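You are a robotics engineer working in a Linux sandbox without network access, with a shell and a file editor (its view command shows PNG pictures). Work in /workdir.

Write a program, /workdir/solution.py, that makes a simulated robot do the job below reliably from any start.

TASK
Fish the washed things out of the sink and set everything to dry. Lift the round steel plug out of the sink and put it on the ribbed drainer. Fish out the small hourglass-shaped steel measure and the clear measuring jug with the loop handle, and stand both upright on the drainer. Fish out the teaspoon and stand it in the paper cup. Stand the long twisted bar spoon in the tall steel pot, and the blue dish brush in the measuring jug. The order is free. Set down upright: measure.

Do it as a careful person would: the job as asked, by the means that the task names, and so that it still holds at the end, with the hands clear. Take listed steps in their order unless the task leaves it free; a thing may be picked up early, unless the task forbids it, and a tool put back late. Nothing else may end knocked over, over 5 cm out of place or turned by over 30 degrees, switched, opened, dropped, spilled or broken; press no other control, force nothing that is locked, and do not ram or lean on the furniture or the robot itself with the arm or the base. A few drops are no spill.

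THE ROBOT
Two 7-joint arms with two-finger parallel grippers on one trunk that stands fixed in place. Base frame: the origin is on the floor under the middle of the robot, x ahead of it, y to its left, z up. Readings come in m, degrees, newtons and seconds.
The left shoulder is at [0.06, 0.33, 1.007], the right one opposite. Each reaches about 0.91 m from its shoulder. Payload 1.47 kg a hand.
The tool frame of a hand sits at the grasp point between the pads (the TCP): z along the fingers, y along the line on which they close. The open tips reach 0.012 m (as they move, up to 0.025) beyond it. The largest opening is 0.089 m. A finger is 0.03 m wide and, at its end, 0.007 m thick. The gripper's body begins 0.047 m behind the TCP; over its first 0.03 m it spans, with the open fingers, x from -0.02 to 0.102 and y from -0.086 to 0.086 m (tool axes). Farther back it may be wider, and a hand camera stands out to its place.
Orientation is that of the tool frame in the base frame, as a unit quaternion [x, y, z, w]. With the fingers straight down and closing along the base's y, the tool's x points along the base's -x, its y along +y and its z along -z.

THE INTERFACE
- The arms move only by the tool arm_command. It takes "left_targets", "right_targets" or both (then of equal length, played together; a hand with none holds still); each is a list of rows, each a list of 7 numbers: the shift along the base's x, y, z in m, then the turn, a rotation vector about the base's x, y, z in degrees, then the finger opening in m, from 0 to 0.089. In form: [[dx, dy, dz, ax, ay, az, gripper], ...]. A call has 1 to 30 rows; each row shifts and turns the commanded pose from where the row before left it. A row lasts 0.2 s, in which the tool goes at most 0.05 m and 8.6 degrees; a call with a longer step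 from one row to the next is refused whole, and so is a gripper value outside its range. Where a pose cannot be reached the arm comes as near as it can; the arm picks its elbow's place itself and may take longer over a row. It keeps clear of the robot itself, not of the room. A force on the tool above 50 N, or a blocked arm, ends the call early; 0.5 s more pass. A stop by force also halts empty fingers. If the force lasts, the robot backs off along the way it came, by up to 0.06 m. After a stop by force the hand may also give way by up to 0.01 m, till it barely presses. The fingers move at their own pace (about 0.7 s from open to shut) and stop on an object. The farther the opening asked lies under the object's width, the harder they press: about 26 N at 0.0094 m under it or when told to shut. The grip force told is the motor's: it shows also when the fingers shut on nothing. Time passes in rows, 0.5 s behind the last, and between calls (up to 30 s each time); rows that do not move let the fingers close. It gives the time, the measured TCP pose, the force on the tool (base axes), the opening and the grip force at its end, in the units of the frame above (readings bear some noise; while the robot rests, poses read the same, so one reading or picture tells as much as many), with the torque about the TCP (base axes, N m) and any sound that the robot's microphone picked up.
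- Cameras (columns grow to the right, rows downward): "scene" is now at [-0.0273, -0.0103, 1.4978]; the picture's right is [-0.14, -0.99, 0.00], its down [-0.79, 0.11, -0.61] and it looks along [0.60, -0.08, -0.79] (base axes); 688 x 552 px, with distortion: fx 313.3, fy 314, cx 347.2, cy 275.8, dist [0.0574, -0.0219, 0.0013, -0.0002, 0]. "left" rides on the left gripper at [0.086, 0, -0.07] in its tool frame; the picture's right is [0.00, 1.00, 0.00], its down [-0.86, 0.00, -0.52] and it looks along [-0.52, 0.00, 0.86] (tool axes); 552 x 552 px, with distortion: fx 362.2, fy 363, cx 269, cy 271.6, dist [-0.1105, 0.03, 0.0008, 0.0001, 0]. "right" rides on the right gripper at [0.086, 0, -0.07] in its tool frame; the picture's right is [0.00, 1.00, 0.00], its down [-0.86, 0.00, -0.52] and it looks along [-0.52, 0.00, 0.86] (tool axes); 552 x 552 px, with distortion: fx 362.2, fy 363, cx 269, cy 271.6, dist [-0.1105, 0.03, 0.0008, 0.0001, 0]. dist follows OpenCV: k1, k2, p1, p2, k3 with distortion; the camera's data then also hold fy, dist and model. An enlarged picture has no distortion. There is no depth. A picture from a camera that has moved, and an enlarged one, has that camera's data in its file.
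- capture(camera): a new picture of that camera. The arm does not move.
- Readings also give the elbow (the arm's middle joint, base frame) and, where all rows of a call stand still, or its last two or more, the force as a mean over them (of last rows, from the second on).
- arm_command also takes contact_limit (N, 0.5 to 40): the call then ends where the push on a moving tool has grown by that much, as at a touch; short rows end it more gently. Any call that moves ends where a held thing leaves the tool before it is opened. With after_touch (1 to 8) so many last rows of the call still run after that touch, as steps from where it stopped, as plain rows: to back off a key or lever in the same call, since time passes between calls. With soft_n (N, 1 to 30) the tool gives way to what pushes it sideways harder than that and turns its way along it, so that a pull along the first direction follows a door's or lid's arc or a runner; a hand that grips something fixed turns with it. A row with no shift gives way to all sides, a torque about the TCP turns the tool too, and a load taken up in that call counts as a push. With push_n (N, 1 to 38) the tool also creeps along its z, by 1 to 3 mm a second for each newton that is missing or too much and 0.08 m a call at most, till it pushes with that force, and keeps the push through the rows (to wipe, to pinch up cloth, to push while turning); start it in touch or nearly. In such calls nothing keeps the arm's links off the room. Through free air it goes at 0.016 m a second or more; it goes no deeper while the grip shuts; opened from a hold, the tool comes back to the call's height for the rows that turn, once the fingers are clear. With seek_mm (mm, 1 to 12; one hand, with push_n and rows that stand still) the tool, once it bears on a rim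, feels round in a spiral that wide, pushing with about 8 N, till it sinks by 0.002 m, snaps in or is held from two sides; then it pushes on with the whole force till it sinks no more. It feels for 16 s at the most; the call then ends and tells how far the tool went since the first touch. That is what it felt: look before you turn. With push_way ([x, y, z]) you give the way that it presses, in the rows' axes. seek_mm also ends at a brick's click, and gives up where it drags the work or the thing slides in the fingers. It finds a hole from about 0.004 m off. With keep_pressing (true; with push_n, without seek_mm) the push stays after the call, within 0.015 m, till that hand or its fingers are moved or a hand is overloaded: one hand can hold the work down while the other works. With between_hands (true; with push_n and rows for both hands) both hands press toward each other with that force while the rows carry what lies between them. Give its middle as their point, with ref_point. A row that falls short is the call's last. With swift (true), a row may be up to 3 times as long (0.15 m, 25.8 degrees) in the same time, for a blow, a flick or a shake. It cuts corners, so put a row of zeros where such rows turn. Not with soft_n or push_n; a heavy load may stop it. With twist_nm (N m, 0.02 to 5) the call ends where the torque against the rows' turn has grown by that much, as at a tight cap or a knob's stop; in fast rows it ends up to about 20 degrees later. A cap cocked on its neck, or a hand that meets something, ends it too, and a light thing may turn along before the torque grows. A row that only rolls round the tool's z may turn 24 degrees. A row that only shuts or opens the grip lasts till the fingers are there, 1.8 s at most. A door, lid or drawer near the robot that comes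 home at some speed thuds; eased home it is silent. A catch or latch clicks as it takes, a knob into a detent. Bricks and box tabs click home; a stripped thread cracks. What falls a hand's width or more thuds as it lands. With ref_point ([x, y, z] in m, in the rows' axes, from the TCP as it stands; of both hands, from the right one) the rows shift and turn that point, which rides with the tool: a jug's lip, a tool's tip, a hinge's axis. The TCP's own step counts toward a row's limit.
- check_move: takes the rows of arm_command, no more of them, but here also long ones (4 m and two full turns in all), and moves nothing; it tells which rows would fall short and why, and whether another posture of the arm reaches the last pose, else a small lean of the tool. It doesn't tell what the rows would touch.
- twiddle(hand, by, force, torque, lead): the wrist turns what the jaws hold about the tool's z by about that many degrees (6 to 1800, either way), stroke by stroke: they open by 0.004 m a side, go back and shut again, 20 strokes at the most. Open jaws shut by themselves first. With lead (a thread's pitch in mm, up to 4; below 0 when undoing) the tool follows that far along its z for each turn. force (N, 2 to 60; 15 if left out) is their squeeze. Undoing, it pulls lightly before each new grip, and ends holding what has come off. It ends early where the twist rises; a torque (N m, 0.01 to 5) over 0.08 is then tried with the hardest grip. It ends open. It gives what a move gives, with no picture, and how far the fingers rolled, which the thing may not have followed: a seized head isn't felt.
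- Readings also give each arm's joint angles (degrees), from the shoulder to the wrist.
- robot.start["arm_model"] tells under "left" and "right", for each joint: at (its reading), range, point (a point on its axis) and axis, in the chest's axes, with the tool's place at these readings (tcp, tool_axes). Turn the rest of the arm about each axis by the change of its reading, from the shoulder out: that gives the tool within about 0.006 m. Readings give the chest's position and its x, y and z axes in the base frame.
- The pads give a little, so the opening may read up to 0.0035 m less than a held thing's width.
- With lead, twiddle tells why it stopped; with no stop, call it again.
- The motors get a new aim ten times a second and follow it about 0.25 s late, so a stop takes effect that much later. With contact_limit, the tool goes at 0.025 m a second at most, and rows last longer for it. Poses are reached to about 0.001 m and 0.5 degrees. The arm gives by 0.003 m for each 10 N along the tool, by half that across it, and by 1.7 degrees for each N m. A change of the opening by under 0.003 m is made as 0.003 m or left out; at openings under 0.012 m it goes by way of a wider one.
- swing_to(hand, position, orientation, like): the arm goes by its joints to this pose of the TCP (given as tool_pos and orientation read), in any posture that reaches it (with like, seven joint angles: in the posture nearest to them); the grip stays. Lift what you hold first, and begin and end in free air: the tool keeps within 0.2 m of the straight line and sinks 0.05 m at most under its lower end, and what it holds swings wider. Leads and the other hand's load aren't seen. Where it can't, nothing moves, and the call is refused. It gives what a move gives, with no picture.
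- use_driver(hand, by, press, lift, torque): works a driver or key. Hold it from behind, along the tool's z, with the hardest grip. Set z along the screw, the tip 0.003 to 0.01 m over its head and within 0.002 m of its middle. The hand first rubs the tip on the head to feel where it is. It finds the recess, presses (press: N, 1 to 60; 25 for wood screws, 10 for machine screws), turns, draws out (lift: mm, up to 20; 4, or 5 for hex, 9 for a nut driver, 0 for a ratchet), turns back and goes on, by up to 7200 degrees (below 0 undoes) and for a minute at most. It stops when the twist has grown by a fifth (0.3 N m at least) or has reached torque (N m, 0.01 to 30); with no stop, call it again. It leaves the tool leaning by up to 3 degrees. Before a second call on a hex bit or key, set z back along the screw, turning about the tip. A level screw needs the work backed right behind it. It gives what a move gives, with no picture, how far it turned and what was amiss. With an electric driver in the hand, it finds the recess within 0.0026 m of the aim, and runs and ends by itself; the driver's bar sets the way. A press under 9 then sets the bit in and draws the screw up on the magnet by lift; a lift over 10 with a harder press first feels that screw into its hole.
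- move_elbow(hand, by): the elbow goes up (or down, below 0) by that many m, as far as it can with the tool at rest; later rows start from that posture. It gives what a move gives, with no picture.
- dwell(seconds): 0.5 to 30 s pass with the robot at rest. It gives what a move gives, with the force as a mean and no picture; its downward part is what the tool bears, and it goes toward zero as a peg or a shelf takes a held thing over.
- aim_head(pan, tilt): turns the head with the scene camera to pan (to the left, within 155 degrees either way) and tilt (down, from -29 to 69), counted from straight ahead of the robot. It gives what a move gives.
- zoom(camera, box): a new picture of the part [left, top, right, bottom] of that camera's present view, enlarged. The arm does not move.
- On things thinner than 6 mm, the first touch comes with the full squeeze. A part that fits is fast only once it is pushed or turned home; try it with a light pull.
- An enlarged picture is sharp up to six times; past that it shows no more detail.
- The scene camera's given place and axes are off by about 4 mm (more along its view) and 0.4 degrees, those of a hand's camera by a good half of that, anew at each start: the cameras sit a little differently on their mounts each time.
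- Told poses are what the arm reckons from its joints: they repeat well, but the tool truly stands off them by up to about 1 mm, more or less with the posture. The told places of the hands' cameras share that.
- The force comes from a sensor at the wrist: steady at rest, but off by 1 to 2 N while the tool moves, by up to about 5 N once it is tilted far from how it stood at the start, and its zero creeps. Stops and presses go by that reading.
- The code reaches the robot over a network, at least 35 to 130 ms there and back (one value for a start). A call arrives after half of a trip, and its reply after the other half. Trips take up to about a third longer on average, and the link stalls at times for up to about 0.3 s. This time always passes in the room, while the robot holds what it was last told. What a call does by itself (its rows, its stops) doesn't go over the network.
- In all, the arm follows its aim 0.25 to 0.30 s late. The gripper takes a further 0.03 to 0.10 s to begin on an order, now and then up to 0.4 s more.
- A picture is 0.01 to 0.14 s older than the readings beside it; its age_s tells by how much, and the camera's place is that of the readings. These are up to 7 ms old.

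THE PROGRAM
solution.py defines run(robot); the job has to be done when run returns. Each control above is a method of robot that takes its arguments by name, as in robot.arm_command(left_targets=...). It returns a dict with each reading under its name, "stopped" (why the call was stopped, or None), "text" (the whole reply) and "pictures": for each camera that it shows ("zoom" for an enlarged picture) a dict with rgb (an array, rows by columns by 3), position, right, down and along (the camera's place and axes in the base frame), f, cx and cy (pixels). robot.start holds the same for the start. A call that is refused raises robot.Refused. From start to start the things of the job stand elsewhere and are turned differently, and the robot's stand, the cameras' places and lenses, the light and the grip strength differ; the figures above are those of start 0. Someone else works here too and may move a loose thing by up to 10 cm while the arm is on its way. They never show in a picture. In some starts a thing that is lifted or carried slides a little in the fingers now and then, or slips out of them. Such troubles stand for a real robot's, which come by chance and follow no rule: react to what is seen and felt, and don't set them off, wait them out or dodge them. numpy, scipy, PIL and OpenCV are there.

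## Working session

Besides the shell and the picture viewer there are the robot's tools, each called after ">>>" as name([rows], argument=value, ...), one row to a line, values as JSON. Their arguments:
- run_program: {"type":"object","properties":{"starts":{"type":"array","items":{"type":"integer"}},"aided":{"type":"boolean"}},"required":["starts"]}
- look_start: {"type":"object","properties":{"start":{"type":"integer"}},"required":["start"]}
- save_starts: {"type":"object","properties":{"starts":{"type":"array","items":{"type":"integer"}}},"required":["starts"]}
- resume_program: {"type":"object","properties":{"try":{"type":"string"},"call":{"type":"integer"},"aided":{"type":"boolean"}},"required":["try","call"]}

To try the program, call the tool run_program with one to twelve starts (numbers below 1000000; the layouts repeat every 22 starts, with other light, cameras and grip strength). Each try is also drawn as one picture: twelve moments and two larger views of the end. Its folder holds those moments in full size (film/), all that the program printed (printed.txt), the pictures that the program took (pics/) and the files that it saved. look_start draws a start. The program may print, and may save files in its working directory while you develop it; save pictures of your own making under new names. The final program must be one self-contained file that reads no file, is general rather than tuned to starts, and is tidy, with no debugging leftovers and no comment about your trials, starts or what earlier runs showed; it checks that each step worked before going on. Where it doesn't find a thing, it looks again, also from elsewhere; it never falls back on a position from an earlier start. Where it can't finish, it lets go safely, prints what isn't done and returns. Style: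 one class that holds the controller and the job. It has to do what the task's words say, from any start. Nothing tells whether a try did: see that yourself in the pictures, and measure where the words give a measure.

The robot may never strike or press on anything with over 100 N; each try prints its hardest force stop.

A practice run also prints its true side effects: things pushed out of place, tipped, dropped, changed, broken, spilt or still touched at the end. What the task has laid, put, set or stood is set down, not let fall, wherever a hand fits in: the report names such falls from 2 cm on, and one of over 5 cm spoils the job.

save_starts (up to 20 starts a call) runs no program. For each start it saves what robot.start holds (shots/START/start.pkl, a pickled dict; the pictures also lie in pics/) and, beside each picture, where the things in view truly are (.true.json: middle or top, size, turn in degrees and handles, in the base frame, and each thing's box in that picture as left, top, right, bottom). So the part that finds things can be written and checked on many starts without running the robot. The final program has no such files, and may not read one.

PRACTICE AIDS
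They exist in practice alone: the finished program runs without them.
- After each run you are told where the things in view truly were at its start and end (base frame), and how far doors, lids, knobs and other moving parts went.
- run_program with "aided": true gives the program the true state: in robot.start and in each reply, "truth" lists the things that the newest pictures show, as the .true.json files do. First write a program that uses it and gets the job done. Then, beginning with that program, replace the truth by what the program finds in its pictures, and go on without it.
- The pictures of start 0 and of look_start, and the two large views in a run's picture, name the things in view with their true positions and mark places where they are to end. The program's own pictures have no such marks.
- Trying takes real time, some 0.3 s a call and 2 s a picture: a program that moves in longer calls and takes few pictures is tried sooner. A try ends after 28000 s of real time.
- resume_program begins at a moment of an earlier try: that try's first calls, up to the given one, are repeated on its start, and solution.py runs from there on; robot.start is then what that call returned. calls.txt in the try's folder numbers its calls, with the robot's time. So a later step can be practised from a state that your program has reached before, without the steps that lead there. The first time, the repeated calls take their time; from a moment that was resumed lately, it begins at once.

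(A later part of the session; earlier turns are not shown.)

```bash
cd /workdir && cat build.sh && wc -l src/*.py && cat src/a_head.py src/b_shapes.py src/c_helpers.py
```

```text
#!/bin/sh
# build.sh dev | final
cd /workdir
if [ "$1" = final ]; then cat src/[a-j]_*.py > solution.py; else cat src/[a-j]_*.py dev_common.py ${2:-dev.py} > solution.py; fi
python -m py_compile solution.py && wc -l solution.py
   55 src/a_head.py
   47 src/b_shapes.py
  134 src/c_helpers.py
  283 src/d_vision.py
  312 src/e_motion.py
   49 src/f_look.py
  211 src/g_see.py
  321 src/h_plan.py
  215 src/j_job.py
 1627 total
"""Fish the washed things out of the sink and set everything to dry.

The things are found by matching the edges of simple shape models in pictures from
several places. Grips, set-down places and arm paths are planned against a clearance
model of the robot, the sink and the things. Every step is checked by eye and by touch.
"""
from collections import Counter, namedtuple
from contextlib import contextmanager
from itertools import product
from types import SimpleNamespace

import cv2
import numpy as np
from scipy.spatial.transform import Rotation

HANDS = ('left', 'right')
CAMERAS = ('scene', *HANDS)
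X, Y, Z = np.eye(3)
DOWN = np.diag([1.0, -1, -1])
OPEN = 0.089

# The sink unit, in its own frame: the origin lies under the middle of the drainer.
FLOOR, DRAINER, DECK = 0.617, 0.895, 0.906
BASIN_MIDDLE, BASIN_HALF = np.array([-0.025, -0.523]), np.array([0.229, 0.247])
DRAIN = np.array([0.0055, -0.523])
DRAINER_HALF = np.array([0.255, 0.23])
RIBS = np.linspace(-0.2206, 0.182, 10)
UNIT_MIDDLE, UNIT_HALF = np.array([0, -0.27]), np.array([0.305, 0.546])
FRONT, BACK = -0.308, 0.295
TAP = [((0.265, 0, 0.9), (0.265, 0, 1.06), 0.025, 0.025), ((0.265, 0, 1.06), (0.265, 0, 1.095), 0.04, 0.04),
       ((0.265, 0, 1.02), (0.145, 0, 1.02), 0.022, 0.022), ((0.157, 0, 0.975), (0.157, 0, 1.02), 0.015, 0.015)]
TAPS = [(np.add(a, (0, y, 0)), np.add(b, (0, y, 0)), ra, rb) for y in (-0.433, -0.613) for a, b, ra, rb in TAP]

# Balls that cover the right arm with all joints at zero: link, place from the shoulder, radius.
ARM_BALLS = np.array([
    (0, 0, 0, -0.2, 0.065), (0, 0, 0, -0.1, 0.06), (0, 0, 0, 0, 0.06),
    (1, 0, 0.05, 0, 0.06), (1, 0, 0.04, 0.06, 0.06), (1, 0, 0.02, 0.12, 0.06),
    (2, 0, 0, 0.18, 0.058), (2, 0.026, 0.02, 0.24, 0.06), (2, 0.052, 0.03, 0.293, 0.058),
    (3, 0.052, -0.06, 0.293, 0.058), (3, -0.01, -0.02, 0.33, 0.058), (3, -0.025, 0, 0.38, 0.05),
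    (3, -0.025, 0, 0.42, 0.048), (3, -0.025, 0, 0.46, 0.048),
    (4, -0.025, -0.008, 0.495, 0.046), (4, -0.025, -0.035, 0.535, 0.045), (4, -0.025, -0.048, 0.585, 0.043),
    (4, -0.025, -0.052, 0.636, 0.044),
    (5, -0.025, 0, 0.636, 0.046), (5, -0.025, 0.038, 0.636, 0.046), (5, -0.063, 0.015, 0.645, 0.048),
    (5, -0.101, 0, 0.625, 0.046), (5, -0.101, 0, 0.66, 0.043), (5, -0.101, 0, 0.695, 0.043)])
# Balls that cover the gripper's body and its camera, in the tool frame: place, radius.
BODY_BALLS = np.array(
    [(0, 0, -0.165, 0.041), (0, 0.045, -0.165, 0.014), (0, -0.045, -0.165, 0.014),
     (0.093, 0, -0.082, 0.02), (0.068, 0, -0.1, 0.011), (0.048, 0, -0.114, 0.011)]
    + [(0, y * s, z, r) for s in (-1, 1) for y, z, r in
       ((0.011, -0.063, 0.023), (0.034, -0.061, 0.021), (0.024, -0.09, 0.031), (0.012, -0.125, 0.038))]
    + [(-0.043, y, z, 0.016) for y in (-0.01, 0.01) for z in (-0.089, -0.108)])
HEAD_BALLS = np.array([(-0.07, 0, 1.5, 0.11)] + [(-0.1, 0, z, 0.05) for z in np.arange(0.8, 1.45, 0.08)])
CAMERA_PLACE = np.array([0.086, 0, -0.07])
CAMERA_AXES = np.array([[0, 1, 0], [-0.8556, 0, -0.5176], [-0.5176, 0, 0.8556]]).T
PARKED = np.radians([-35, -30, 0, 85, 0, 110, 0])

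# The things as cut cones (two ends, two radii). Each stands or lies on z = 0; x points to its bowl, head or handle.
SHAPES = {
    'plug': [((0, 0, 0), (0, 0, 0.011), 0.034, 0.034), ((0, 0, 0.011), (0, 0, 0.027), 0.009, 0.009)],
    'measure': [((0, 0, 0), (0, 0, 0.036), 0.0185, 0.009), ((0, 0, 0.036), (0, 0, 0.088), 0.009, 0.0213)],
    'jug': [((0, 0, 0), (0, 0, 0.145), 0.048, 0.057), ((0.093, 0, 0.035), (0.095, 0, 0.125), 0.011, 0.011),
            ((0.06, 0, 0.135), (0.09, 0, 0.131), 0.009, 0.009), ((-0.052, 0, 0.115), (-0.06, 0, 0.138), 0.004, 0.01)],
    'cup': [((0, 0, 0), (0, 0, 0.112), 0.03, 0.044)],
    'pot': [((0, 0, 0), (0, 0, 0.13), 0.041, 0.041)],
    'teaspoon': [((-0.066, 0, 0.002), (0.025, 0, 0.011), 0.0045, 0.003),
                 ((0.037, 0, 0.008), (0.057, 0, 0.008), 0.012, 0.012)],
    'bar spoon': [((-0.128, 0, 0.0035), (0.11, 0, 0.0035), 0.003, 0.003),
                  ((0.118, 0, 0.0035), (0.135, 0, 0.0035), 0.011, 0.011),
                  ((-0.138, 0, 0.0035), (-0.132, 0, 0.0035), 0.008, 0.008)],
    'brush': [((-0.112, 0, 0.007), (-0.05, 0, 0.013), 0.01, 0.011), ((-0.05, 0, 0.013), (0.05, 0, 0.032), 0.011, 0.008),
              ((0.05, 0, 0.032), (0.085, 0, 0.031), 0.008, 0.009), ((0.1, 0, 0), (0.101, 0, 0.035), 0.025, 0.021)],
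}
HOLLOWS = {'jug': [((0, 0, 0.004), (0, 0, 0.29), 0.045, 0.0635)],
           'cup': [((0, 0, 0.005), (0, 0, 0.224), 0.029, 0.054)],
           'pot': [((0, 0, 0.004), (0, 0, 0.26), 0.039, 0.039)]}
# How a thing may lie after a fall: turns about z, x and y in degrees, and the height of its origin.
FALLEN = {'jug': ((-22, 86.4, 0, 0.05), (202, 86.4, 0, 0.05)), 'measure': ((0, 88.2, 0, 0.0185),),
          'plug': ((0, 139, 0, 0.027),), 'teaspoon': ((0, 180, -3, 0.014),),
          'brush': ((0, 100, -3, 0.0195), (0, 140, -6, 0.029), (0, 180, -8, 0.032), (0, 220, -6, 0.029),
                    (0, 260, -3, 0.0195))}
HOLDER = {'teaspoon': 'cup', 'bar spoon': 'pot', 'brush': 'jug'}
CONTENT = {holder: name for name, holder in HOLDER.items()}
ORDER = ('jug', 'measure', 'plug', 'teaspoon', 'brush', 'bar spoon')
# Where along its x a long thing may be gripped.
HANDLES = {'teaspoon': (-0.038, -0.03), 'bar spoon': (-0.045, -0.07), 'brush': (-0.07, -0.085)}
# How wide a thing is where it is gripped, and how wide the fingers open for it.
JAWS = {'jug': (0.004, 0.04), 'measure': (0.042, 0.075), 'plug': (0.018, 0.05), 'teaspoon': (0.008, 0.032),
        'bar spoon': (0.005, 0.032), 'brush': (0.022, 0.05),
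        'fallen measure': (0.026, 0.06), 'fallen plug': (0.067, OPEN), 'fallen brush': (0.022, 0.05)}
# Where a finger tip bears on a lying thing to drag it: a point of the thing, and the height above that.
DRAGS = {'teaspoon': ((0.047, 0, 0.004), 0), 'bar spoon': ((0.124, 0, 0.004), 0), 'brush': ((-0.03, 0, 0.017), 0.008),
         'jug': ((0, 0, 0.08), 0.053), 'measure': ((0, 0, 0.036), 0.011)}
ROUND, OPAQUE, SPOONS = ('plug', 'measure', 'cup', 'pot'), ('cup', 'pot'), ('teaspoon', 'bar spoon')

# Scores from which a thing counts as found in each round of a search, or as showing where it is expected.
FOUND, SHOWN = (0.62, 0.55, 0.48), 0.4
# How far (m) a thing may shift and turn in the fingers.
IN_FINGERS = np.array([0.008, 0.001, 0.011, 0, 0.016, 0])
# How far the hands' cameras lean off the vertical in each round of a search.
SURVEY_WAYS = (((0, 0.32), (0, -0.32)), ((-0.35, 0), (0.1, 0)), ((-0.25, 0.5), (-0.25, -0.5)))

Move = namedtuple('Move', 'cost name aim hand before grip shift', defaults=[None] * 4)


def turn(vector):
    """Rotation matrices for rotation vectors of any leading shape."""
    vector = np.asarray(vector, float)
    return Rotation.from_rotvec(vector.reshape(-1, 3)).as_matrix().reshape(vector.shape[:-1] + (3, 3))


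def about(axis, degrees):
    return turn(np.radians(degrees)[..., None] * axis)


def heading(way):
    """The turn about the vertical that points x along a way, as seen from above."""
    return turn(np.arctan2(way[1], way[0]) * Z)


def frame(axes=np.eye(3), place=np.zeros(3)):
    """Poses as 4 x 4 matrices."""
    axes, place = np.asarray(axes, float), np.asarray(place, float)
    out = np.zeros(np.broadcast_shapes(axes.shape[:-2], place.shape[:-1]) + (4, 4))
    out[..., :3, :3], out[..., :3, 3], out[..., 3, 3] = axes, place, 1
    return out


def nudge(rows):
    """Poses for rows of a shift and a rotation vector."""
    return frame(turn(rows[..., 3:]), rows[..., :3])


def shifted(poses, shift):
    return frame(poses[..., :3, :3], poses[..., :3, 3] + shift)


def carry(poses, points):
    """Points (m, 3) as placed by each of the poses: (..., m, 3)."""
    return points @ np.swapaxes(poses[..., :3, :3], -1, -2) + poses[..., None, :3, 3]


def gap(start, end):
    """Shifts and rotation vectors that lead from poses to poses."""
    swing = end[..., :3, :3] @ np.swapaxes(start[..., :3, :3], -1, -2)
    spin = Rotation.from_quat(quaternions(swing.reshape(-1, 3, 3))).as_rotvec()
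    return end[..., :3, 3] - start[..., :3, 3], spin.reshape(swing.shape[:-1])


def quaternions(m):
    """Unnormalised quaternions of rotation matrices, cheaper than scipy's checked conversion."""
    trace = np.trace(m, axis1=1, axis2=2)
    k = np.empty((len(m), 4, 4))
    k[:, :3, :3] = m + m.transpose(0, 2, 1) + (1 - trace)[:, None, None] * np.eye(3)
    k[:, 3, :3] = k[:, :3, 3] = m[:, [2, 0, 1], [1, 2, 0]] - m[:, [1, 2, 0], [2, 0, 1]]
    k[:, 3, 3] = 1 + trace
    return k[np.arange(len(m)), np.argmax(np.diagonal(k, axis1=1, axis2=2), 1)]


def norm(v):
    return np.sqrt(np.einsum('...i,...i', v, v))


def unit(v):
    return v / np.maximum(norm(v), 1e-9)[..., None]


def grid(*ranges):
    """All combinations of the values, as one flat array per range."""
    return [g.ravel() for g in np.meshgrid(*ranges, indexing='ij')]


def cheapest(cost, count=None):
    """Indices of the least finite costs, least first."""
    order = np.argsort(cost)[:count]
    return order[np.isfinite(cost[order])]


def corner(a, b):
    """Signed distance to the region where both signed distances are negative."""
    return np.hypot(np.maximum(a, 0), np.maximum(b, 0)) + np.minimum(np.maximum(a, b), 0)


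def outside_box(xy, half, rounding):
    return corner(np.abs(xy[..., 0]) - half[0] + rounding, np.abs(xy[..., 1]) - half[1] + rounding) - rounding


def cone_distance(points, cones):
    """Signed distance from points to solid cut cones, each given by its two ends and their radii."""
    best = np.full(points.shape[:-1], np.inf)
    for a, b, ra, rb in cones:
        axis = np.subtract(b, a)
        length, offset = norm(axis), points - a
        along = offset @ (axis / length)
        radial = np.sqrt(np.maximum(np.einsum('...i,...i', offset, offset) - along ** 2, 0))
        radius = ra + (rb - ra) * np.clip(along / length, 0, 1)
        best = np.minimum(best, corner(radial - radius, np.abs(along - length / 2) - length / 2))
    return best


def ring(axis, count):
    """Unit vectors all round an axis."""
    u = unit(np.cross(axis, X if abs(axis[0]) < 0.7 else Z))
    angle = np.linspace(0, 2 * np.pi, count, endpoint=False)[:, None]
    return np.cos(angle) * u + np.sin(angle) * np.cross(axis, u)


def cone_balls(cones):
    """Balls (place, radius) that cover cones: a chain for a thin one, hoops for a wide one."""
    balls = []
    for a, b, ra, rb in cones:
        axis = np.subtract(b, a)
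        for t in np.linspace(0, 1, 2 + int(norm(axis) / 0.03)):
            middle, radius = a + t * axis, ra + t * (rb - ra)
            if max(ra, rb) < 0.016:
                balls.append((*middle, radius))
            else:
                balls += [(*p, 0.003) for p in middle + (radius - 0.003) * ring(unit(axis), 6 + int(radius / 0.012))]
    return np.array(balls)


def finger_reach(opening):
    """How far the finger tips stand beyond the TCP."""
    return np.sqrt(0.0547 ** 2 - (opening / 2 - 0.0085) ** 2) - 0.0292


def finger_balls(opening):
    tip, half = finger_reach(opening), opening / 2
    pads = [(x, half + r, tip - back, r) for x in (-0.01, 0.01) for back, r in ((0.005, 0.005), (0.018, 0.008))]
    links = [(0, half + 0.011, tip - 0.042, 0.015), (0, 0.043 + 0.72 * half, -0.045 - 0.5 * half, 0.013)]
    return np.array([(x, y * s, z, r) for x, y, z, r in pads + links for s in (-1, 1)])


def ball_gaps(a, ra, b, rb):
    """Least gap between two sets of balls, for each entry of the leading axis."""
    square = (a * a).sum(-1)[..., :, None] + (b * b).sum(-1)[..., None, :] - 2 * a @ np.swapaxes(b, -1, -2)
    return (np.sqrt(np.maximum(square, 0)) - ra[:, None] - rb).min((-1, -2))
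```

```bash
cd /workdir && cat src/d_vision.py src/e_motion.py
```

```text
def strand(points, radii, count, thick=1.0, glitter=False):
    """Samples along a line: place, direction, offset, flare, thickness, and whether glitter is due instead of an edge.

    With radii the line is the axis of a body, round or flattened, and the samples lie on both sides of its outline.
    """
    table = np.column_stack([np.array(points, float), np.broadcast_to(radii, len(points))])
    run = np.concatenate([[0], np.cumsum(norm(np.diff(table[:, :3], axis=0)))])
    knots = np.column_stack([np.interp(np.linspace(0, run[-1], 2 * count + 1), run, column) for column in table.T])
    middle, step = knots[1::2], np.diff(knots[::2], axis=0)
    sides = [np.column_stack([middle[:, :3], unit(step[:, :3]), side * middle[:, 3], step[:, 3] / norm(step[:, :3]),
                              np.tile((thick, glitter), (count, 1))]) for side in ((1, -1) if np.any(radii) else (1,))]
    return np.vstack(sides)


def hoop(middle, radius, count, straight=(0, 0), spout=0.0, glitter=False):
    """Samples round a level ellipse, which may have a spout, or straight sides that make it a rounded box."""
    angle = np.radians(np.arange(1, 362, 2))[:, None]
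    way = np.hstack([np.cos(angle), np.sin(angle)])
    points = way * (radius + spout * np.exp(-((angle - np.pi) / 0.3) ** 2)) + np.sign(way) * straight
    return strand(np.hstack([points, 0 * angle]) + middle, 0, count, glitter=glitter)


def upright(heights, radii, count):
    return strand([(0, 0, z) for z in heights], radii, count)


def knob(middle, radius):
    return np.vstack([strand([middle - 1e-4 * way, middle + 1e-4 * way], radius, 1) for way in (*ring(Z, 12)[:6], Z)])


def model(*parts):
    """All samples of a thing, and a table that gives the means over its parts."""
    sizes = [len(part) for part in parts]
    return np.vstack(parts), np.repeat(np.diag(1 / np.array(sizes)), sizes, 0)


BALLS = {name: cone_balls(cones) for name, cones in SHAPES.items()}
RESTS = {name: [frame(Rotation.from_euler('zxy', turns, degrees=True).as_matrix(), height * Z)
                for *turns, height in ((0, 0, 0, 0), *FALLEN.get(name, ()))] for name in SHAPES}
PROPPED = {name: [frame(axes, (BALLS[name][:, 3] - BALLS[name][:, :3] @ axes[2]).max() * Z)
                  for axes in about(Y, np.outer((6, 12, 19, 27, 36), (-1, 1)).ravel())] for name in HOLDER}
# What each thing shows in a picture, part by part.
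HANDLE_PARTS = {
    'teaspoon': (np.r_[strand([(-0.066, 0, 0.0025), (-0.03, 0, 0.005)], (0.0045, 0.004), 4, 0.4),
                       hoop((-0.065, 0, 0.0025), 0.0045, 6)[2:4]],
                 strand([(-0.03, 0, 0.005), (0.005, 0, 0.012), (0.022, 0, 0.013)], (0.004, 0.002, 0.0015), 6, 0.6)),
    'bar spoon': (hoop((-0.136, 0, 0.005), (0.0085, 0.0075), 10),
                  *np.split(strand([(-0.125, 0, 0.0035), (0.105, 0, 0.0035)], 0, 30, glitter=True), 3)),
    'brush': (hoop((-0.1175, 0, 0.008), 0.01, 12)[3:9],
              strand([(-0.11, 0, 0.008), (-0.06, 0, 0.012), (-0.015, 0, 0.02)], (0.011, 0.0115, 0.01), 8, 0.6),
              strand([(-0.015, 0, 0.02), (0.03, 0, 0.033), (0.075, 0, 0.035)], (0.01, 0.006, 0.0085), 8, 0.7)),
}
MODELS = {
    'sink': model(np.vstack([strand([(x, -0.195, 0.892), (x, 0.205, 0.892)], 0, 6) for x in RIBS + 0.004]),
                  hoop((-0.001, -0.0005, 0.895), 0.0295, 60, (0.2275, 0.203)),
                  hoop((-0.028, -0.52, 0.8995), 0.052, 60, (0.188, 0.205)),
                  np.r_[hoop((-0.023, -0.521, 0.6195), 0.038, 60, (0.186, 0.204)), hoop((*DRAIN, 0.616), 0.046, 20)]),
    'plug': model(np.r_[hoop((0, 0, 0.005), 0.0335, 24), hoop((0, 0, 0.0085), 0.027, 18)], knob((0, 0, 0.0195), 0.0095)),
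    'measure': model(np.r_[hoop((0, 0, 0.0885), 0.0212, 24), hoop((0, 0, 0.001), 0.019, 10),
                           upright((0, 0.036, 0.0885), (0.019, 0.009, 0.0212), 7)]),
    'jug': model(hoop((0, 0, 0.146), 0.0595, 36, spout=0.0115),
                 np.r_[hoop((0, 0, 0.002), 0.0495, 20), upright((0, 0.146), (0.0495, 0.0595), 6)],
                 strand([(0.06, 0, 0.135), (0.091, 0, 0.131), (0.096, 0, 0.12), (0.0935, 0, 0.04)], 0.0105, 12, 0.42)),
    'cup': model(np.r_[hoop((0, 0, 0.113), 0.045, 32), upright((0, 0.105), (0.03, 0.0425), 6), hoop((0, 0, 0.002), 0.03, 8)]),
    'pot': model(np.r_[hoop((0, 0, 0.1305), 0.041, 32), upright((0, 0.13), 0.0405, 6), hoop((0, 0, 0), 0.04, 8)]),
    'teaspoon': model(*np.split(hoop((0.047, 0, 0.0105), (0.0225, 0.014), 18), 3), *HANDLE_PARTS['teaspoon']),
    'bar spoon': model(hoop((0.124, 0, 0.0075), (0.019, 0.0125), 18), *HANDLE_PARTS['bar spoon']),
    'brush': model(hoop((0.0965, 0, 0.034), 0.0195, 14), *HANDLE_PARTS['brush']),
    'fallen plug': model(*np.split(hoop((0, 0, 0.002), 0.0338, 30), 3), hoop((0, 0, 0.0095), 0.0045, 8)),
    'fallen measure': model(hoop((0, 0, 0.0885), 0.0212, 20)[:10], hoop((0, 0, 0.0005), 0.0185, 20)[:10],
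                            upright((0, 0.036), (0.0185, 0.009), 4), upright((0.036, 0.0885), (0.009, 0.0212), 6)),
    'fallen brush': model(hoop((0.1, 0, 0.008), 0.013, 8, glitter=True), *HANDLE_PARTS['brush']),
    **{name + ' handle': model(*parts) for name, parts in HANDLE_PARTS.items()},
}
SPAN = {name: norm(edges[:, :3]).max() for name, (edges, _) in MODELS.items()}
# The support that a thing in plain sight usually gets.
USUAL = {'sink': 0.4, 'plug': 0.42, 'measure': 0.55, 'jug': 0.33, 'cup': 0.5, 'pot': 0.5, 'teaspoon': 0.5,
         'bar spoon': 0.42, 'brush': 0.47, 'fallen plug': 0.45, 'fallen measure': 0.4, 'fallen brush': 0.47,
         'teaspoon handle': 0.5, 'bar spoon handle': 0.32, 'brush handle': 0.47}


def looks(name, pose):
    """The model of what a thing at a pose shows from above."""
    return 'fallen ' + name if pose[2, 2] < 0.5 and 'fallen ' + name in MODELS else name


def blur(picture, sigma):
    return cv2.GaussianBlur(picture, (0, 0), sigma)


def edge_field(rgb, seen):
    """Edges of a picture as doubled-angle vectors, and its glitter, both hardly depending on the contrast."""
    picture = cv2.resize(rgb, seen.shape[1::-1], interpolation=cv2.INTER_AREA).astype(np.float32)
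    picture = blur(255 * (picture / 255) ** 0.6, 0.5)
    gx, gy = cv2.Scharr(picture, -1, 1, 0) / 32, cv2.Scharr(picture, -1, 0, 1) / 32
    tensor = np.dstack([(gx * gx - gy * gy).mean(2), (2 * gx * gy).mean(2), (gx * gx + gy * gy).mean(2)])
    grain, tensor = np.median(blur(tensor[..., 2], 0.6)), tensor * seen ** 2
    fine, coarse = blur(tensor, 0.6), blur(tensor, 1.1)
    level = blur(tensor, 2.5)[..., 2:] + 7 * grain + 0.2
    glitter = coarse[..., 2:] - norm(coarse[..., :2])[..., None]
    return np.dstack([2 * fine[..., :2] / (level + fine[..., 2:]), 4 * glitter / (level + coarse[..., 2:])]) * seen


def spread_field(view, distance, play):
    """A view's edge field, spread by a play (m) at a distance, with a layer for what is in sight; and its scale."""
    pixel = max(distance, 0.05) / view.f
    shrink = 2 ** int(np.clip(np.log2(0.001 / pixel) + 0.5, 0, 2))
    spread = round(2 * np.log2(max(play / pixel / shrink, 0.7)))
    if shrink not in view.fields:
        seen = cv2.resize(view.seen, None, fx=1 / shrink, fy=1 / shrink, interpolation=cv2.INTER_AREA)[..., None]
        view.fields[shrink] = edge_field(view.rgb, seen), seen
    if (shrink, spread) not in view.fields:
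        (edges, seen), sigma = view.fields[shrink], 2 ** (spread / 2)
        edges = (blur(edges, sigma) - 0.8 * blur(edges, 2 * sigma + 4)) * np.hypot(1, sigma / 2)
        view.fields[shrink, spread] = np.dstack([edges, seen]).astype(np.float32)
    return view.fields[shrink, spread], shrink


def project(view, points):
    local = (points - view.pose[:3, 3]) @ view.pose[:3, :3]
    return local[..., :2] / np.maximum(local[..., 2:], 0.01) * view.f + view.centre


def covered(view, points, otherwise):
    """A mask of the hull of points in a view; all of one value if they reach behind the camera."""
    if ((points - view.pose[:3, 3]) @ view.pose[:3, 2]).min() < 0.03:
        return np.full_like(view.seen, otherwise)
    return cv2.fillConvexPoly(0 * view.seen, cv2.convexHull(np.round(project(view, points)).astype(np.int32)), 1)


def masked(view, mask):
    return SimpleNamespace(**{**vars(view), 'seen': view.seen * mask, 'fields': {}})


def past_wall(view, name, pose, margin):
    """A mask of what a view shows beside a holder or through its opening, with a margin round its wall."""
    base, top, narrow, wide = SHAPES[name][0]
    rings = [carry(pose, end + radius * ring(Z, 24)) for end, radius in
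             ((base - margin * Z, narrow + margin), (top, wide + margin), (top, wide - margin))]
    return 1 - covered(view, np.vstack(rings[:2]), 0) * (1 - covered(view, rings[2], 1))


def outline(samples, poses):
    """Place and direction of each sample of a model at poses in a camera's frame, and how squarely it faces it."""
    local, samples = poses[:, :3].transpose(1, 0, 2).astype(np.float32), samples.T.astype(np.float32)
    place, way = local[..., :3] @ samples[:3] + local[..., 3:], local[..., :3] @ samples[3:6]
    offset, flare, thick = samples[6:9]
    sight = place / np.sqrt((place * place).sum(0))
    facing = (way * sight).sum(0)
    square = np.sqrt(np.maximum(1 - facing * facing, 1e-4))
    if not offset.any():
        return place, way, square
    towards = np.clip(flare * facing / square, -1, 1)
    sideways = np.sqrt(1 - towards * towards)
    outwards = (np.cross(way, sight, axis=0) * np.sign(offset) * sideways + (sight - way * facing) * towards) / square
    flattened = np.sqrt(thick ** 2 + (1 - thick ** 2) * (outwards * local[..., 1:2]).sum(0) ** 2)
    return place + outwards * np.abs(offset) * flattened, way + outwards * flare, square * sideways


def support(view, samples, poses, play):
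    """How well a view shows each sample of a model at each pose, and how well it could."""
    place, way, weight = outline(samples, np.linalg.inv(view.pose) @ poses)
    field, shrink = spread_field(view, norm(place[:, len(poses) // 2].mean(1)), play)
    spot = place[:2] / np.maximum(place[2], 0.001)
    du, dv = way[:2] - spot * way[2]
    columns, rows = (spot * np.float32(view.f) + np.float32(view.centre + 0.5)[:, None, None]) / shrink - 0.5
    found = cv2.remap(field, columns, rows, cv2.INTER_LINEAR)
    along = (found[..., 0] * (dv * dv - du * du) - found[..., 1] * 2 * du * dv) / (du * du + dv * dv + 1e-9)
    return np.where(samples[:, 9], found[..., 2], along) * weight, found[..., 3] * weight


def agreement(parts):
    """One figure for the support of all parts, which a missing part pulls down."""
    return np.exp(np.log(np.logaddexp(30 * parts, 1) / 30).mean(-1))


def likeness(views, name, poses, play):
    """How well the views show a thing at each pose: about 1 where it is, and a third or less elsewhere."""
    (samples, parts), flat, scores = MODELS[name], poses.reshape(-1, 4, 4), []
    for batch in np.array_split(flat, 1 + len(flat) // 3000):
        found, seen = np.sum([support(view, samples, batch, play) for view in views], 0) @ parts
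        scores.append(agreement((found + 0.04) / (seen + 0.4)))
    return np.concatenate(scores).reshape(poses.shape[:-2]) / USUAL[name]


def in_sight(views, name, pose):
    """Whether the views would show a fair part of a thing at a pose."""
    return sum(support(view, MODELS[name][0], pose[None], 0.003)[1].mean() for view in views) > 0.3


def scan(views, name, attitudes, middle, half, step):
    """The likeliest poses for a thing in one of the attitudes, anywhere on a level field round a pose."""
    xs, ys = (np.arange(-h, h, step) for h in half)
    kinds = (1, 0, 0, 0, 0, 1, 0), (0.707, 0.707, 0, 0, 0, 1, 0), (1, 0, 0, 0, 0, 1, 1)
    probes = np.array([(x, 0, 0, *kind) for kind in kinds for x in xs])
    (samples, parts), pad, layers, scores = MODELS[name], int((SPAN[name] + 0.07) / step), {}, []

    def layer(height):
        if height not in layers:
            found, seen = np.sum([support(view, probes, middle @ frame(place=ys[:, None] * Y + height * Z), step)
                                  for view in views], 0)
            layers[height] = [np.pad(channel, pad) for channel in np.split(found / (seen + 0.5), 3, 1)]
        return layers[height]

    outlines, directions, _ = outline(samples, shifted(attitudes, -10 * Z))
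    for places, ways in zip(outlines.transpose(1, 2, 0) + 10 * Z, unit(directions.transpose(1, 2, 0))):
        a, b, level = ways[:, 0], ways[:, 1], np.abs(ways[:, 2]) < 0.6
        blends = np.where(samples[:, 9:], Z, np.column_stack([a * a - b * b, 2 * a * b, 0 * a]))
        maps = np.zeros((parts.shape[1], len(ys), len(xs)), np.float32)
        for (x, y, z), blend, share in zip(places[level], blends[level], parts[level] / (parts[level].sum(0) + 1e-9)):
            column, row = pad + round(x / step), pad + round(y / step)
            for channel, factor in zip(layer(round(z / 0.008) * 0.008), np.float32(blend * share.max())):
                if factor:
                    maps[share.argmax()] += factor * channel[row:row + len(ys), column:column + len(xs)]
        scores.append(agreement(np.moveaxis(maps, 0, -1)))
    best, choice = np.max(scores, 0), np.argmax(scores, 0)
    row, column = np.nonzero(best == cv2.dilate(best, np.ones((5, 5))))
    top = cheapest(-best[row, column], 150)
    row, column = row[top], column[top]
    return middle @ frame(place=np.column_stack([xs[column], ys[row], 0 * row])) @ attitudes[choice[row, column]]


def climb(score, rows, spread, rounds, random):
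    """Moves rows of parameters uphill on a score, by random trials that draw in from the given spread."""
    count = 8 * rows.shape[1]
    for step in range(rounds):
        trials = random.normal(0, spread * 0.25 ** (step / rounds), (len(rows), count // 2, rows.shape[1]))
        trials = rows[:, None] + np.concatenate([trials, -trials], 1)
        order = np.argsort(-score(trials), axis=1)[:, :count // 6]
        rows = np.take_along_axis(trials, order[..., None], 1).mean(1)
    return rows


def levers(name):
    """What turns a row of six lengths into a shift and a rotation vector that move a thing about that far."""
    return np.array([1, 1, 1, *[1 / SPAN[name]] * 3])


def fit(views, name, poses, freedom, random, pivot=None, count=24):
    """The likeliest of the poses and their scores, each bettered within the freedom about a pivot or its own place."""
    poses = poses[cheapest(-likeness(views, name, poses, 0.003), count)]
    pivots = frame(place=poses[:, :3, 3]) if pivot is None else np.tile(pivot, (len(poses), 1, 1))
    held, basis = np.linalg.inv(pivots) @ poses, np.diag(levers(name))[np.flatnonzero(freedom)]

    def placed(trials):
        return pivots[:, None] @ nudge(trials @ basis) @ held[:, None]

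    rows = np.zeros((len(poses), len(basis)))
    for play in (0.003, 0.0012):
        rows = climb(lambda trials: likeness(views, name, placed(trials), play), rows, 0.9 * play, 1 + len(basis), random)
    poses = placed(rows[:, None])[:, 0]
    return poses, likeness(views, name, poses, 0.0012)
< truncated lines 255-324 >
...lf.tool(hand))[:3, 3])

    def held(self):
        return next((load[0] for load in self.load.values() if load), None)

    # -------------------------------------------------------------- kinematics

    def arm_model(self, hand):
        """Joint axes, tool pose and covering balls of an arm with all joints at zero."""
        told = self.state['arm_model'][hand]
        chest = frame(np.transpose(self.state['chest axes']), self.state['chest position'])
        arm = {'point': carry(chest, np.array(told['point'])), 'axis': unit(np.array(told['axis']) @ chest[:3, :3].T)}
        links = self.link_poses(arm, -np.radians([told['at']]))[0]
        axes = Rotation.from_matrix(np.transpose(told['tool_axes'])).as_matrix()
        arm = {'point': carry(links, arm['point'])[range(7), range(7)],
               'axis': np.einsum('jab,jb->ja', links[:, :3, :3], arm['axis']),
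               'tool': links[6] @ chest @ frame(axes, told['tcp']), 'range': np.radians(told['range']).T}
        arm['side'] = np.sign(arm['axis'][0, 2])
        arm['balls'] = arm['point'][0] + ARM_BALLS[:, 1:4] * (1, arm['side'], 1)
        return arm

    @staticmethod
    def link_poses(arm, q):
        cross = np.cross(np.eye(3), arm['axis'][:, None])
        axes = np.eye(3) + np.sin(q)[..., None, None] * cross + (1 - np.cos(q))[..., None, None] * (cross @ cross)
        links = frame(axes, arm['point'] - np.einsum('njab,jb->nja', axes, arm['point']))
        for j in range(1, 7):
            links[:, j] = links[:, j - 1] @ links[:, j]
        return links

    def tool_at(self, hand, q):
        return self.link_poses(self.arms[hand], np.atleast_2d(q))[:, 6] @ self.arms[hand]['tool']

    def solve(self, hand, goals, q, rounds, ease=np.ones(7)):
        """Damped least-squares steps from postures q towards tool poses; gives postures and whether they do."""
        arm, scale = self.arms[hand], np.array([1, 1, 1, 0.3, 0.3, 0.3])
        low, high = arm['range']
        for step in range(rounds + 1):
            links = self.link_poses(arm, q)
            tools = links[:, 6] @ arm['tool']
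            miss = np.concatenate(gap(tools, goals), 1) * scale
            if step == rounds:
                break
            axes = np.einsum('njab,jb->nja', links[:, :, :3, :3], arm['axis'])
            points = np.einsum('njab,jb->nja', links[:, :, :3, :3], arm['point']) + links[:, :, :3, 3]
            rates = np.concatenate([np.cross(axes, tools[:, None, :3, 3] - points), axes], 2) * scale * ease[:, None]
            normal = rates.transpose(0, 2, 1) @ rates + (2e-5 + 0.05 * norm(miss) ** 2)[:, None, None] * np.eye(6)
            change = (rates @ np.linalg.solve(normal, miss[..., None]))[..., 0] * ease
            q = q + change * np.minimum(1, 0.6 / np.maximum(np.abs(change).max(1, keepdims=True), 1e-9))
            q[:, 1::2] = np.clip(q[:, 1::2], low[1::2], high[1::2])
            q[:, ::2] = (q[:, ::2] + np.pi) % (2 * np.pi) - np.pi
        within = np.all((q > low + 0.2) & (q < high - 0.2), 1) & (q[:, 3] > 0.54)
        return q, within & (norm(miss) < 0.001)

    def wrists(self, hand, tools):
        """About where the wrist stands from the shoulder at these tool poses."""
        return tools[:, :3, 3] - 0.247 * tools[:, :3, 2] - self.arms[hand]['point'][0]

    def postures(self, hand, goals):
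        """Postures that reach the tool poses, elbow up or to a side, with the index of the pose for each."""
        arm, wrist = self.arms[hand], self.wrists(hand, goals)
        index, elbow = grid(np.flatnonzero(norm(wrist) < 0.72), (0, -0.7, 0.7))
        bearing = arm['side'] * np.arctan2(wrist[index, 1], wrist[index, 0])
        q = np.tile(np.radians([0, 15, 0, 85, 0, 60, 0.0]), (len(index), 1))
        q[:, 0], q[:, 2] = bearing - elbow, elbow
        if not len(index):
            return q, index
        q, good = self.solve(hand, goals[index], q, 16, np.array([1, 1, 0.3, 1, 1, 1, 1]))
        good &= np.abs(q[:, 0]) < 1.9
        return q[good], index[good]

    @staticmethod
    def strain(q):
        """How awkward postures are: twisted, stretched or near the ends of the joints."""
        beyond = np.maximum(np.abs(np.degrees(q) - (0, 0, 0, 92, 0, 70, 0)) - (70, 70, 45, 48, 80, 60, 125), 0)
        return ((beyond / (40, 30, 60, 20, 60, 40, 30)) ** 2).sum(1) + 0.1 * q[:, 2] ** 2 + 0.05 * q[:, 4] ** 2

    # --------------------------------------------------------------- clearance

    def room_distance(self, points):
        """Distance from points to the sink unit, the wall, the taps and whatever stands beside the unit."""
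        if self.sink is None:
            return np.minimum(corner(0.16 - points[..., 0], points[..., 2] - 1.06), 0.72 - points[..., 0])
        p = (points - self.sink[:3, 3]) @ self.sink[:3, :3]
        x, y, z = p[..., 0], p[..., 1], p[..., 2]
        slope = 0.02 * np.clip(z - FLOOR, 0, DECK - FLOOR)
        in_basin = np.maximum(slope - outside_box(p[..., :2] - BASIN_MIDDLE, BASIN_HALF, 0.05), 0)
        on_drainer = np.maximum(0.006 - outside_box(p[..., :2], DRAINER_HALF, 0.02), 0)
        deck = corner(np.where(x < FRONT, FRONT - x, in_basin + on_drainer - 1e-3), z - DECK)
        deck = np.where((in_basin + on_drainer > 0) | (x < FRONT), deck, z - DECK)
        ground = np.where(x < FRONT, np.inf, z - np.where(in_basin > 0, FLOOR, DRAINER))
        beside = corner(np.maximum(0.62 - np.abs(y + 0.25), FRONT + 0.1 - x), z - 1.2)
        counter = corner(np.maximum(y + 0.81, FRONT - 0.1 - x), z - 0.94)
        return np.minimum.reduce([deck, ground, beside, counter, BACK - x, cone_distance(p, TAPS)])

    def robot_balls(self, hand, q, opening=None, load=None):
        """Balls of the arm, the gripper's body, the fingers and a load, in this order."""
        arm = self.arms[hand]
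        links = self.link_poses(arm, np.atleast_2d(q))
        own = links[:, ARM_BALLS[:, 0].astype(int)]
        places = np.einsum('nmab,mb->nma', own[..., :3, :3], arm['balls']) + own[..., :3, 3]
        tools = links[:, 6] @ arm['tool']
        riding = np.vstack([BODY_BALLS, finger_balls(self.opening[hand] if opening is None else opening)])
        places, radii = [places, carry(tools, riding[:, :3])], [ARM_BALLS[:, 4], riding[:, 3]]
        if load:
            places.append(carry(tools @ load[1], BALLS[load[0]][:, :3]))
            radii.append(BALLS[load[0]][:, 3])
        return np.concatenate(places, 1), np.concatenate(radii)

    def clearance(self, hand, q, opening=None, load=None, near=None, alone=False):
        """The least gap to anything in each posture; a load also has to stay over the sink unit.

        With near (a thing's name, or True) the working end, which is the load or else the
        fingers, may touch that thing and the ground. With alone, the other arm is left out.
        """
        places, radii = self.robot_balls(hand, q, opening, load)
        body, fingers = len(ARM_BALLS), len(ARM_BALLS) + len(BODY_BALLS)
        free_end = len(radii) - len(BALLS[load[0]]) if load else fingers
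        raised = places.copy()
        if near:
            raised[:, fingers:, 2] += 0.03
        if self.sink is not None and not self.things:
            raised[..., 2] -= 0.16
        least = (self.room_distance(raised[:, 6:]) - radii[6:]).min(1)
        if load:
            weight = carry(np.linalg.inv(self.sink), places[:, free_end:].mean(1))
            least = np.minimum(least, -0.01 - outside_box(weight[:, :2] - UNIT_MIDDLE, UNIT_HALF, 0))
        for name, pose in self.things.items():
            if name not in (load and load[0], self.held()):
                reach = slice(4, free_end if name == near else None)
                local = (places[:, reach] - pose[:3, 3]) @ pose[:3, :3]
                distance = cone_distance(local, SHAPES[name])
                if name in HOLLOWS:
                    distance = np.maximum(distance, -cone_distance(local, HOLLOWS[name]))
                least = np.minimum(least, (distance - radii[reach]).min(1))
        selves = [ball_gaps(places[:, body:], radii[body:], places[:, :16], radii[:16]) + 0.01,
                  ball_gaps(places[:, 18:body], radii[18:body], places[:, :8], radii[:8]),
                  ball_gaps(places[:, 6:], radii[6:], HEAD_BALLS[:, :3], HEAD_BALLS[:, 3])]
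        other = self.other(hand)
        other_places, other_radii = self.robot_balls(other, PARKED if alone else self.joints(other),
                                                     load=self.load[other])
        selves.append(ball_gaps(places[:, 6:], radii[6:], other_places, other_radii) - 0.02)
        return np.minimum.reduce([least] + selves)

    @staticmethod
    def other(hand):
        return HANDS[1 - HANDS.index(hand)]

    def along_line(self, hand, q, goals, **how):
        """Follows straight tool paths from postures q; gives the end postures and the least gap on each."""
        start = self.tool_at(hand, q)
        shift, spin = gap(start, goals)
        steps = 1 + int(max(norm(shift).max() / 0.025, norm(spin).max() / 0.12))
        least = np.full(len(q), np.inf)
        for t in np.arange(1, steps + 1) / steps:
            before = q
            q, good = self.solve(hand, frame(turn(spin * t) @ start[:, :3, :3], start[:, :3, 3] + shift * t), q, 3)
            good &= np.abs(q - before).max(1) < 0.35
            least = np.minimum(least, np.where(good, self.clearance(hand, q, **how), -1))
        return q, least

    # ------------------------------------------------------------------ motion

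    def route(self, hand, start, goal, margin):
        """Postures that lead from start to goal with the margin kept: two random trees, then short cuts."""
        load = self.load[hand]
        ends = np.array([start, goal])
        at_ends = self.clearance(hand, ends, load=load) - 0.002
        lever = np.array([0.7, 0.7, 0.5, 0.6, 0.3, 0.35, 0.2])

        def free_part(a, b):
            q = a + (b - a) * np.linspace(0, 1, 2 + int(np.abs(b - a) @ lever / 0.025))[1:, None]
            need = np.minimum(margin, (at_ends + 0.08 * norm((q[:, None] - ends) * lever)).min(1))
            return q[np.cumprod(self.clearance(hand, q, load=load) >= need).astype(bool)], len(q)

        def free(a, b):
            part, whole = free_part(a, b)
            return len(part) == whole

        def grow(tree, target):
            parent = np.argmin(norm((np.array([node for node, _ in tree]) - target) * lever))
            part, whole = free_part(tree[parent][0], target)
            if len(part) == whole or len(part) > 2:
                tree.append((part[-1 if len(part) == whole else -2], parent))
            return len(part) == whole

        def branch(tree):
            nodes, index = [], len(tree) - 1
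            while index is not None:
                nodes.append(tree[index][0])
                index = tree[index][1]
            return nodes

        if free(start, goal):
            return [goal]
        trees = [(start, None)], [(goal, None)]
        low, high = self.arms[hand]['range']
        for count in range(400):
            target = start + (goal - start) * self.random.random() + self.random.normal(0, 0.25 + count / 600, 7)
            target[[1, 3]] -= 0.2 * self.random.random(2)
            target = np.clip(target, np.maximum(low + 0.25, (-2, -2, -2, 0.4, -3, -3, -3)), high - 0.25)
            grow(trees[count % 2], target)
            if grow(trees[1 - count % 2], trees[count % 2][-1][0]):
                break
        else:
            return None
        path = branch(trees[0])[::-1] + branch(trees[1])[1:]
        for _ in range(3):
            path = [q for a, b in zip(path, path[1:]) for q in np.linspace(a, b, 4, endpoint=False)] + [goal]
            kept = [0]
            while kept[-1] < len(path) - 1:
                kept.append(next((j for j in range(len(path) - 1, kept[-1] + 1, -1) if free(path[kept[-1]], path[j])),
                                 kept[-1] + 1))
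            path = [path[j] for j in kept]
        return path[1:]

    def swing(self, hand, goal):
        """Takes the arm through free air to a posture."""
        path = next(filter(None, (self.route(hand, self.joints(hand), goal, margin)
                                  for margin in (0.045, 0.028, 0.015))), None)
        if path is None:
            raise RuntimeError(f'no free way for the {hand} arm')
        while path:
            if self.swing_leg(hand, path[0]):
                path.pop(0)

    def swing_leg(self, hand, goal):
        """Swings as far towards a posture as the tool's way stays nearly straight; tells if it is there."""
        start = self.joints(hand)
        for parts in (1, 2, 3, 5, 8):
            q = np.linspace(start, start + (goal - start) / parts, 12)
            tools = self.tool_at(hand, q)
            way = tools[:, :3, 3]
            winding = norm(way - np.linspace(way[0], way[-1], 12)).max() > 0.08
            sinking = way[:, 2].min() < min(way[0, 2], way[-1, 2]) - 0.025
            whirling = self.load[hand] and np.abs(q[-1] - start).max() > 1.35
            if parts < 8 and (winding or sinking or whirling):
                continue
            try:
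                reply = self.robot.swing_to(hand=hand, position=way[-1].tolist(), like=np.degrees(q[-1]).tolist(),
                                            orientation=Rotation.from_matrix(tools[-1, :3, :3]).as_quat().tolist())
            except self.robot.Refused:
                continue
            self.state = {**self.state, **reply}
            if reply['stopped']:
                raise RuntimeError(f"the {hand} arm stopped: {reply['stopped']}")
            return parts == 1
        raise RuntimeError(f'the {hand} arm will not swing there')

    def glide(self, hand, goal, step=0.025, touch=None):
        """Moves the tool straight to a pose; with touch (newtons) it stops at a contact and tells so."""
        shift, spin = gap(self.tool(hand), goal)
        count = 1 + int(max(norm(shift) / step, norm(spin) / 0.08))
        row = [*map(float, shift / count), *map(float, np.degrees(spin) / count), self.opening[hand]]
        for first in range(0, count, 30):
            rows = {hand + '_targets': [row] * min(30, count - first)}
            reply = self.call('arm_command', **rows, **({'contact_limit': touch} if touch else {}))
            if reply['stopped']:
                if touch and 'as much as was asked' in reply['stopped']:
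                    return True
                raise RuntimeError(f"the {hand} arm stopped: {reply['stopped']}")
        if self.short_of(hand, goal) > 0.01:
            raise RuntimeError(f'the {hand} arm fell short')
        return False

    def set_fingers(self, hand, opening):
        self.opening[hand] = float(opening)
        self.call('arm_command', **{hand + '_targets': [[0, 0, 0, 0, 0, 0, self.opening[hand]]] * 2})

    def park(self, hand):
        if norm(self.tool(hand)[:3, 3] - self.tool_at(hand, PARKED)[0, :3, 3]) > 0.02:
            self.swing(hand, PARKED)
```

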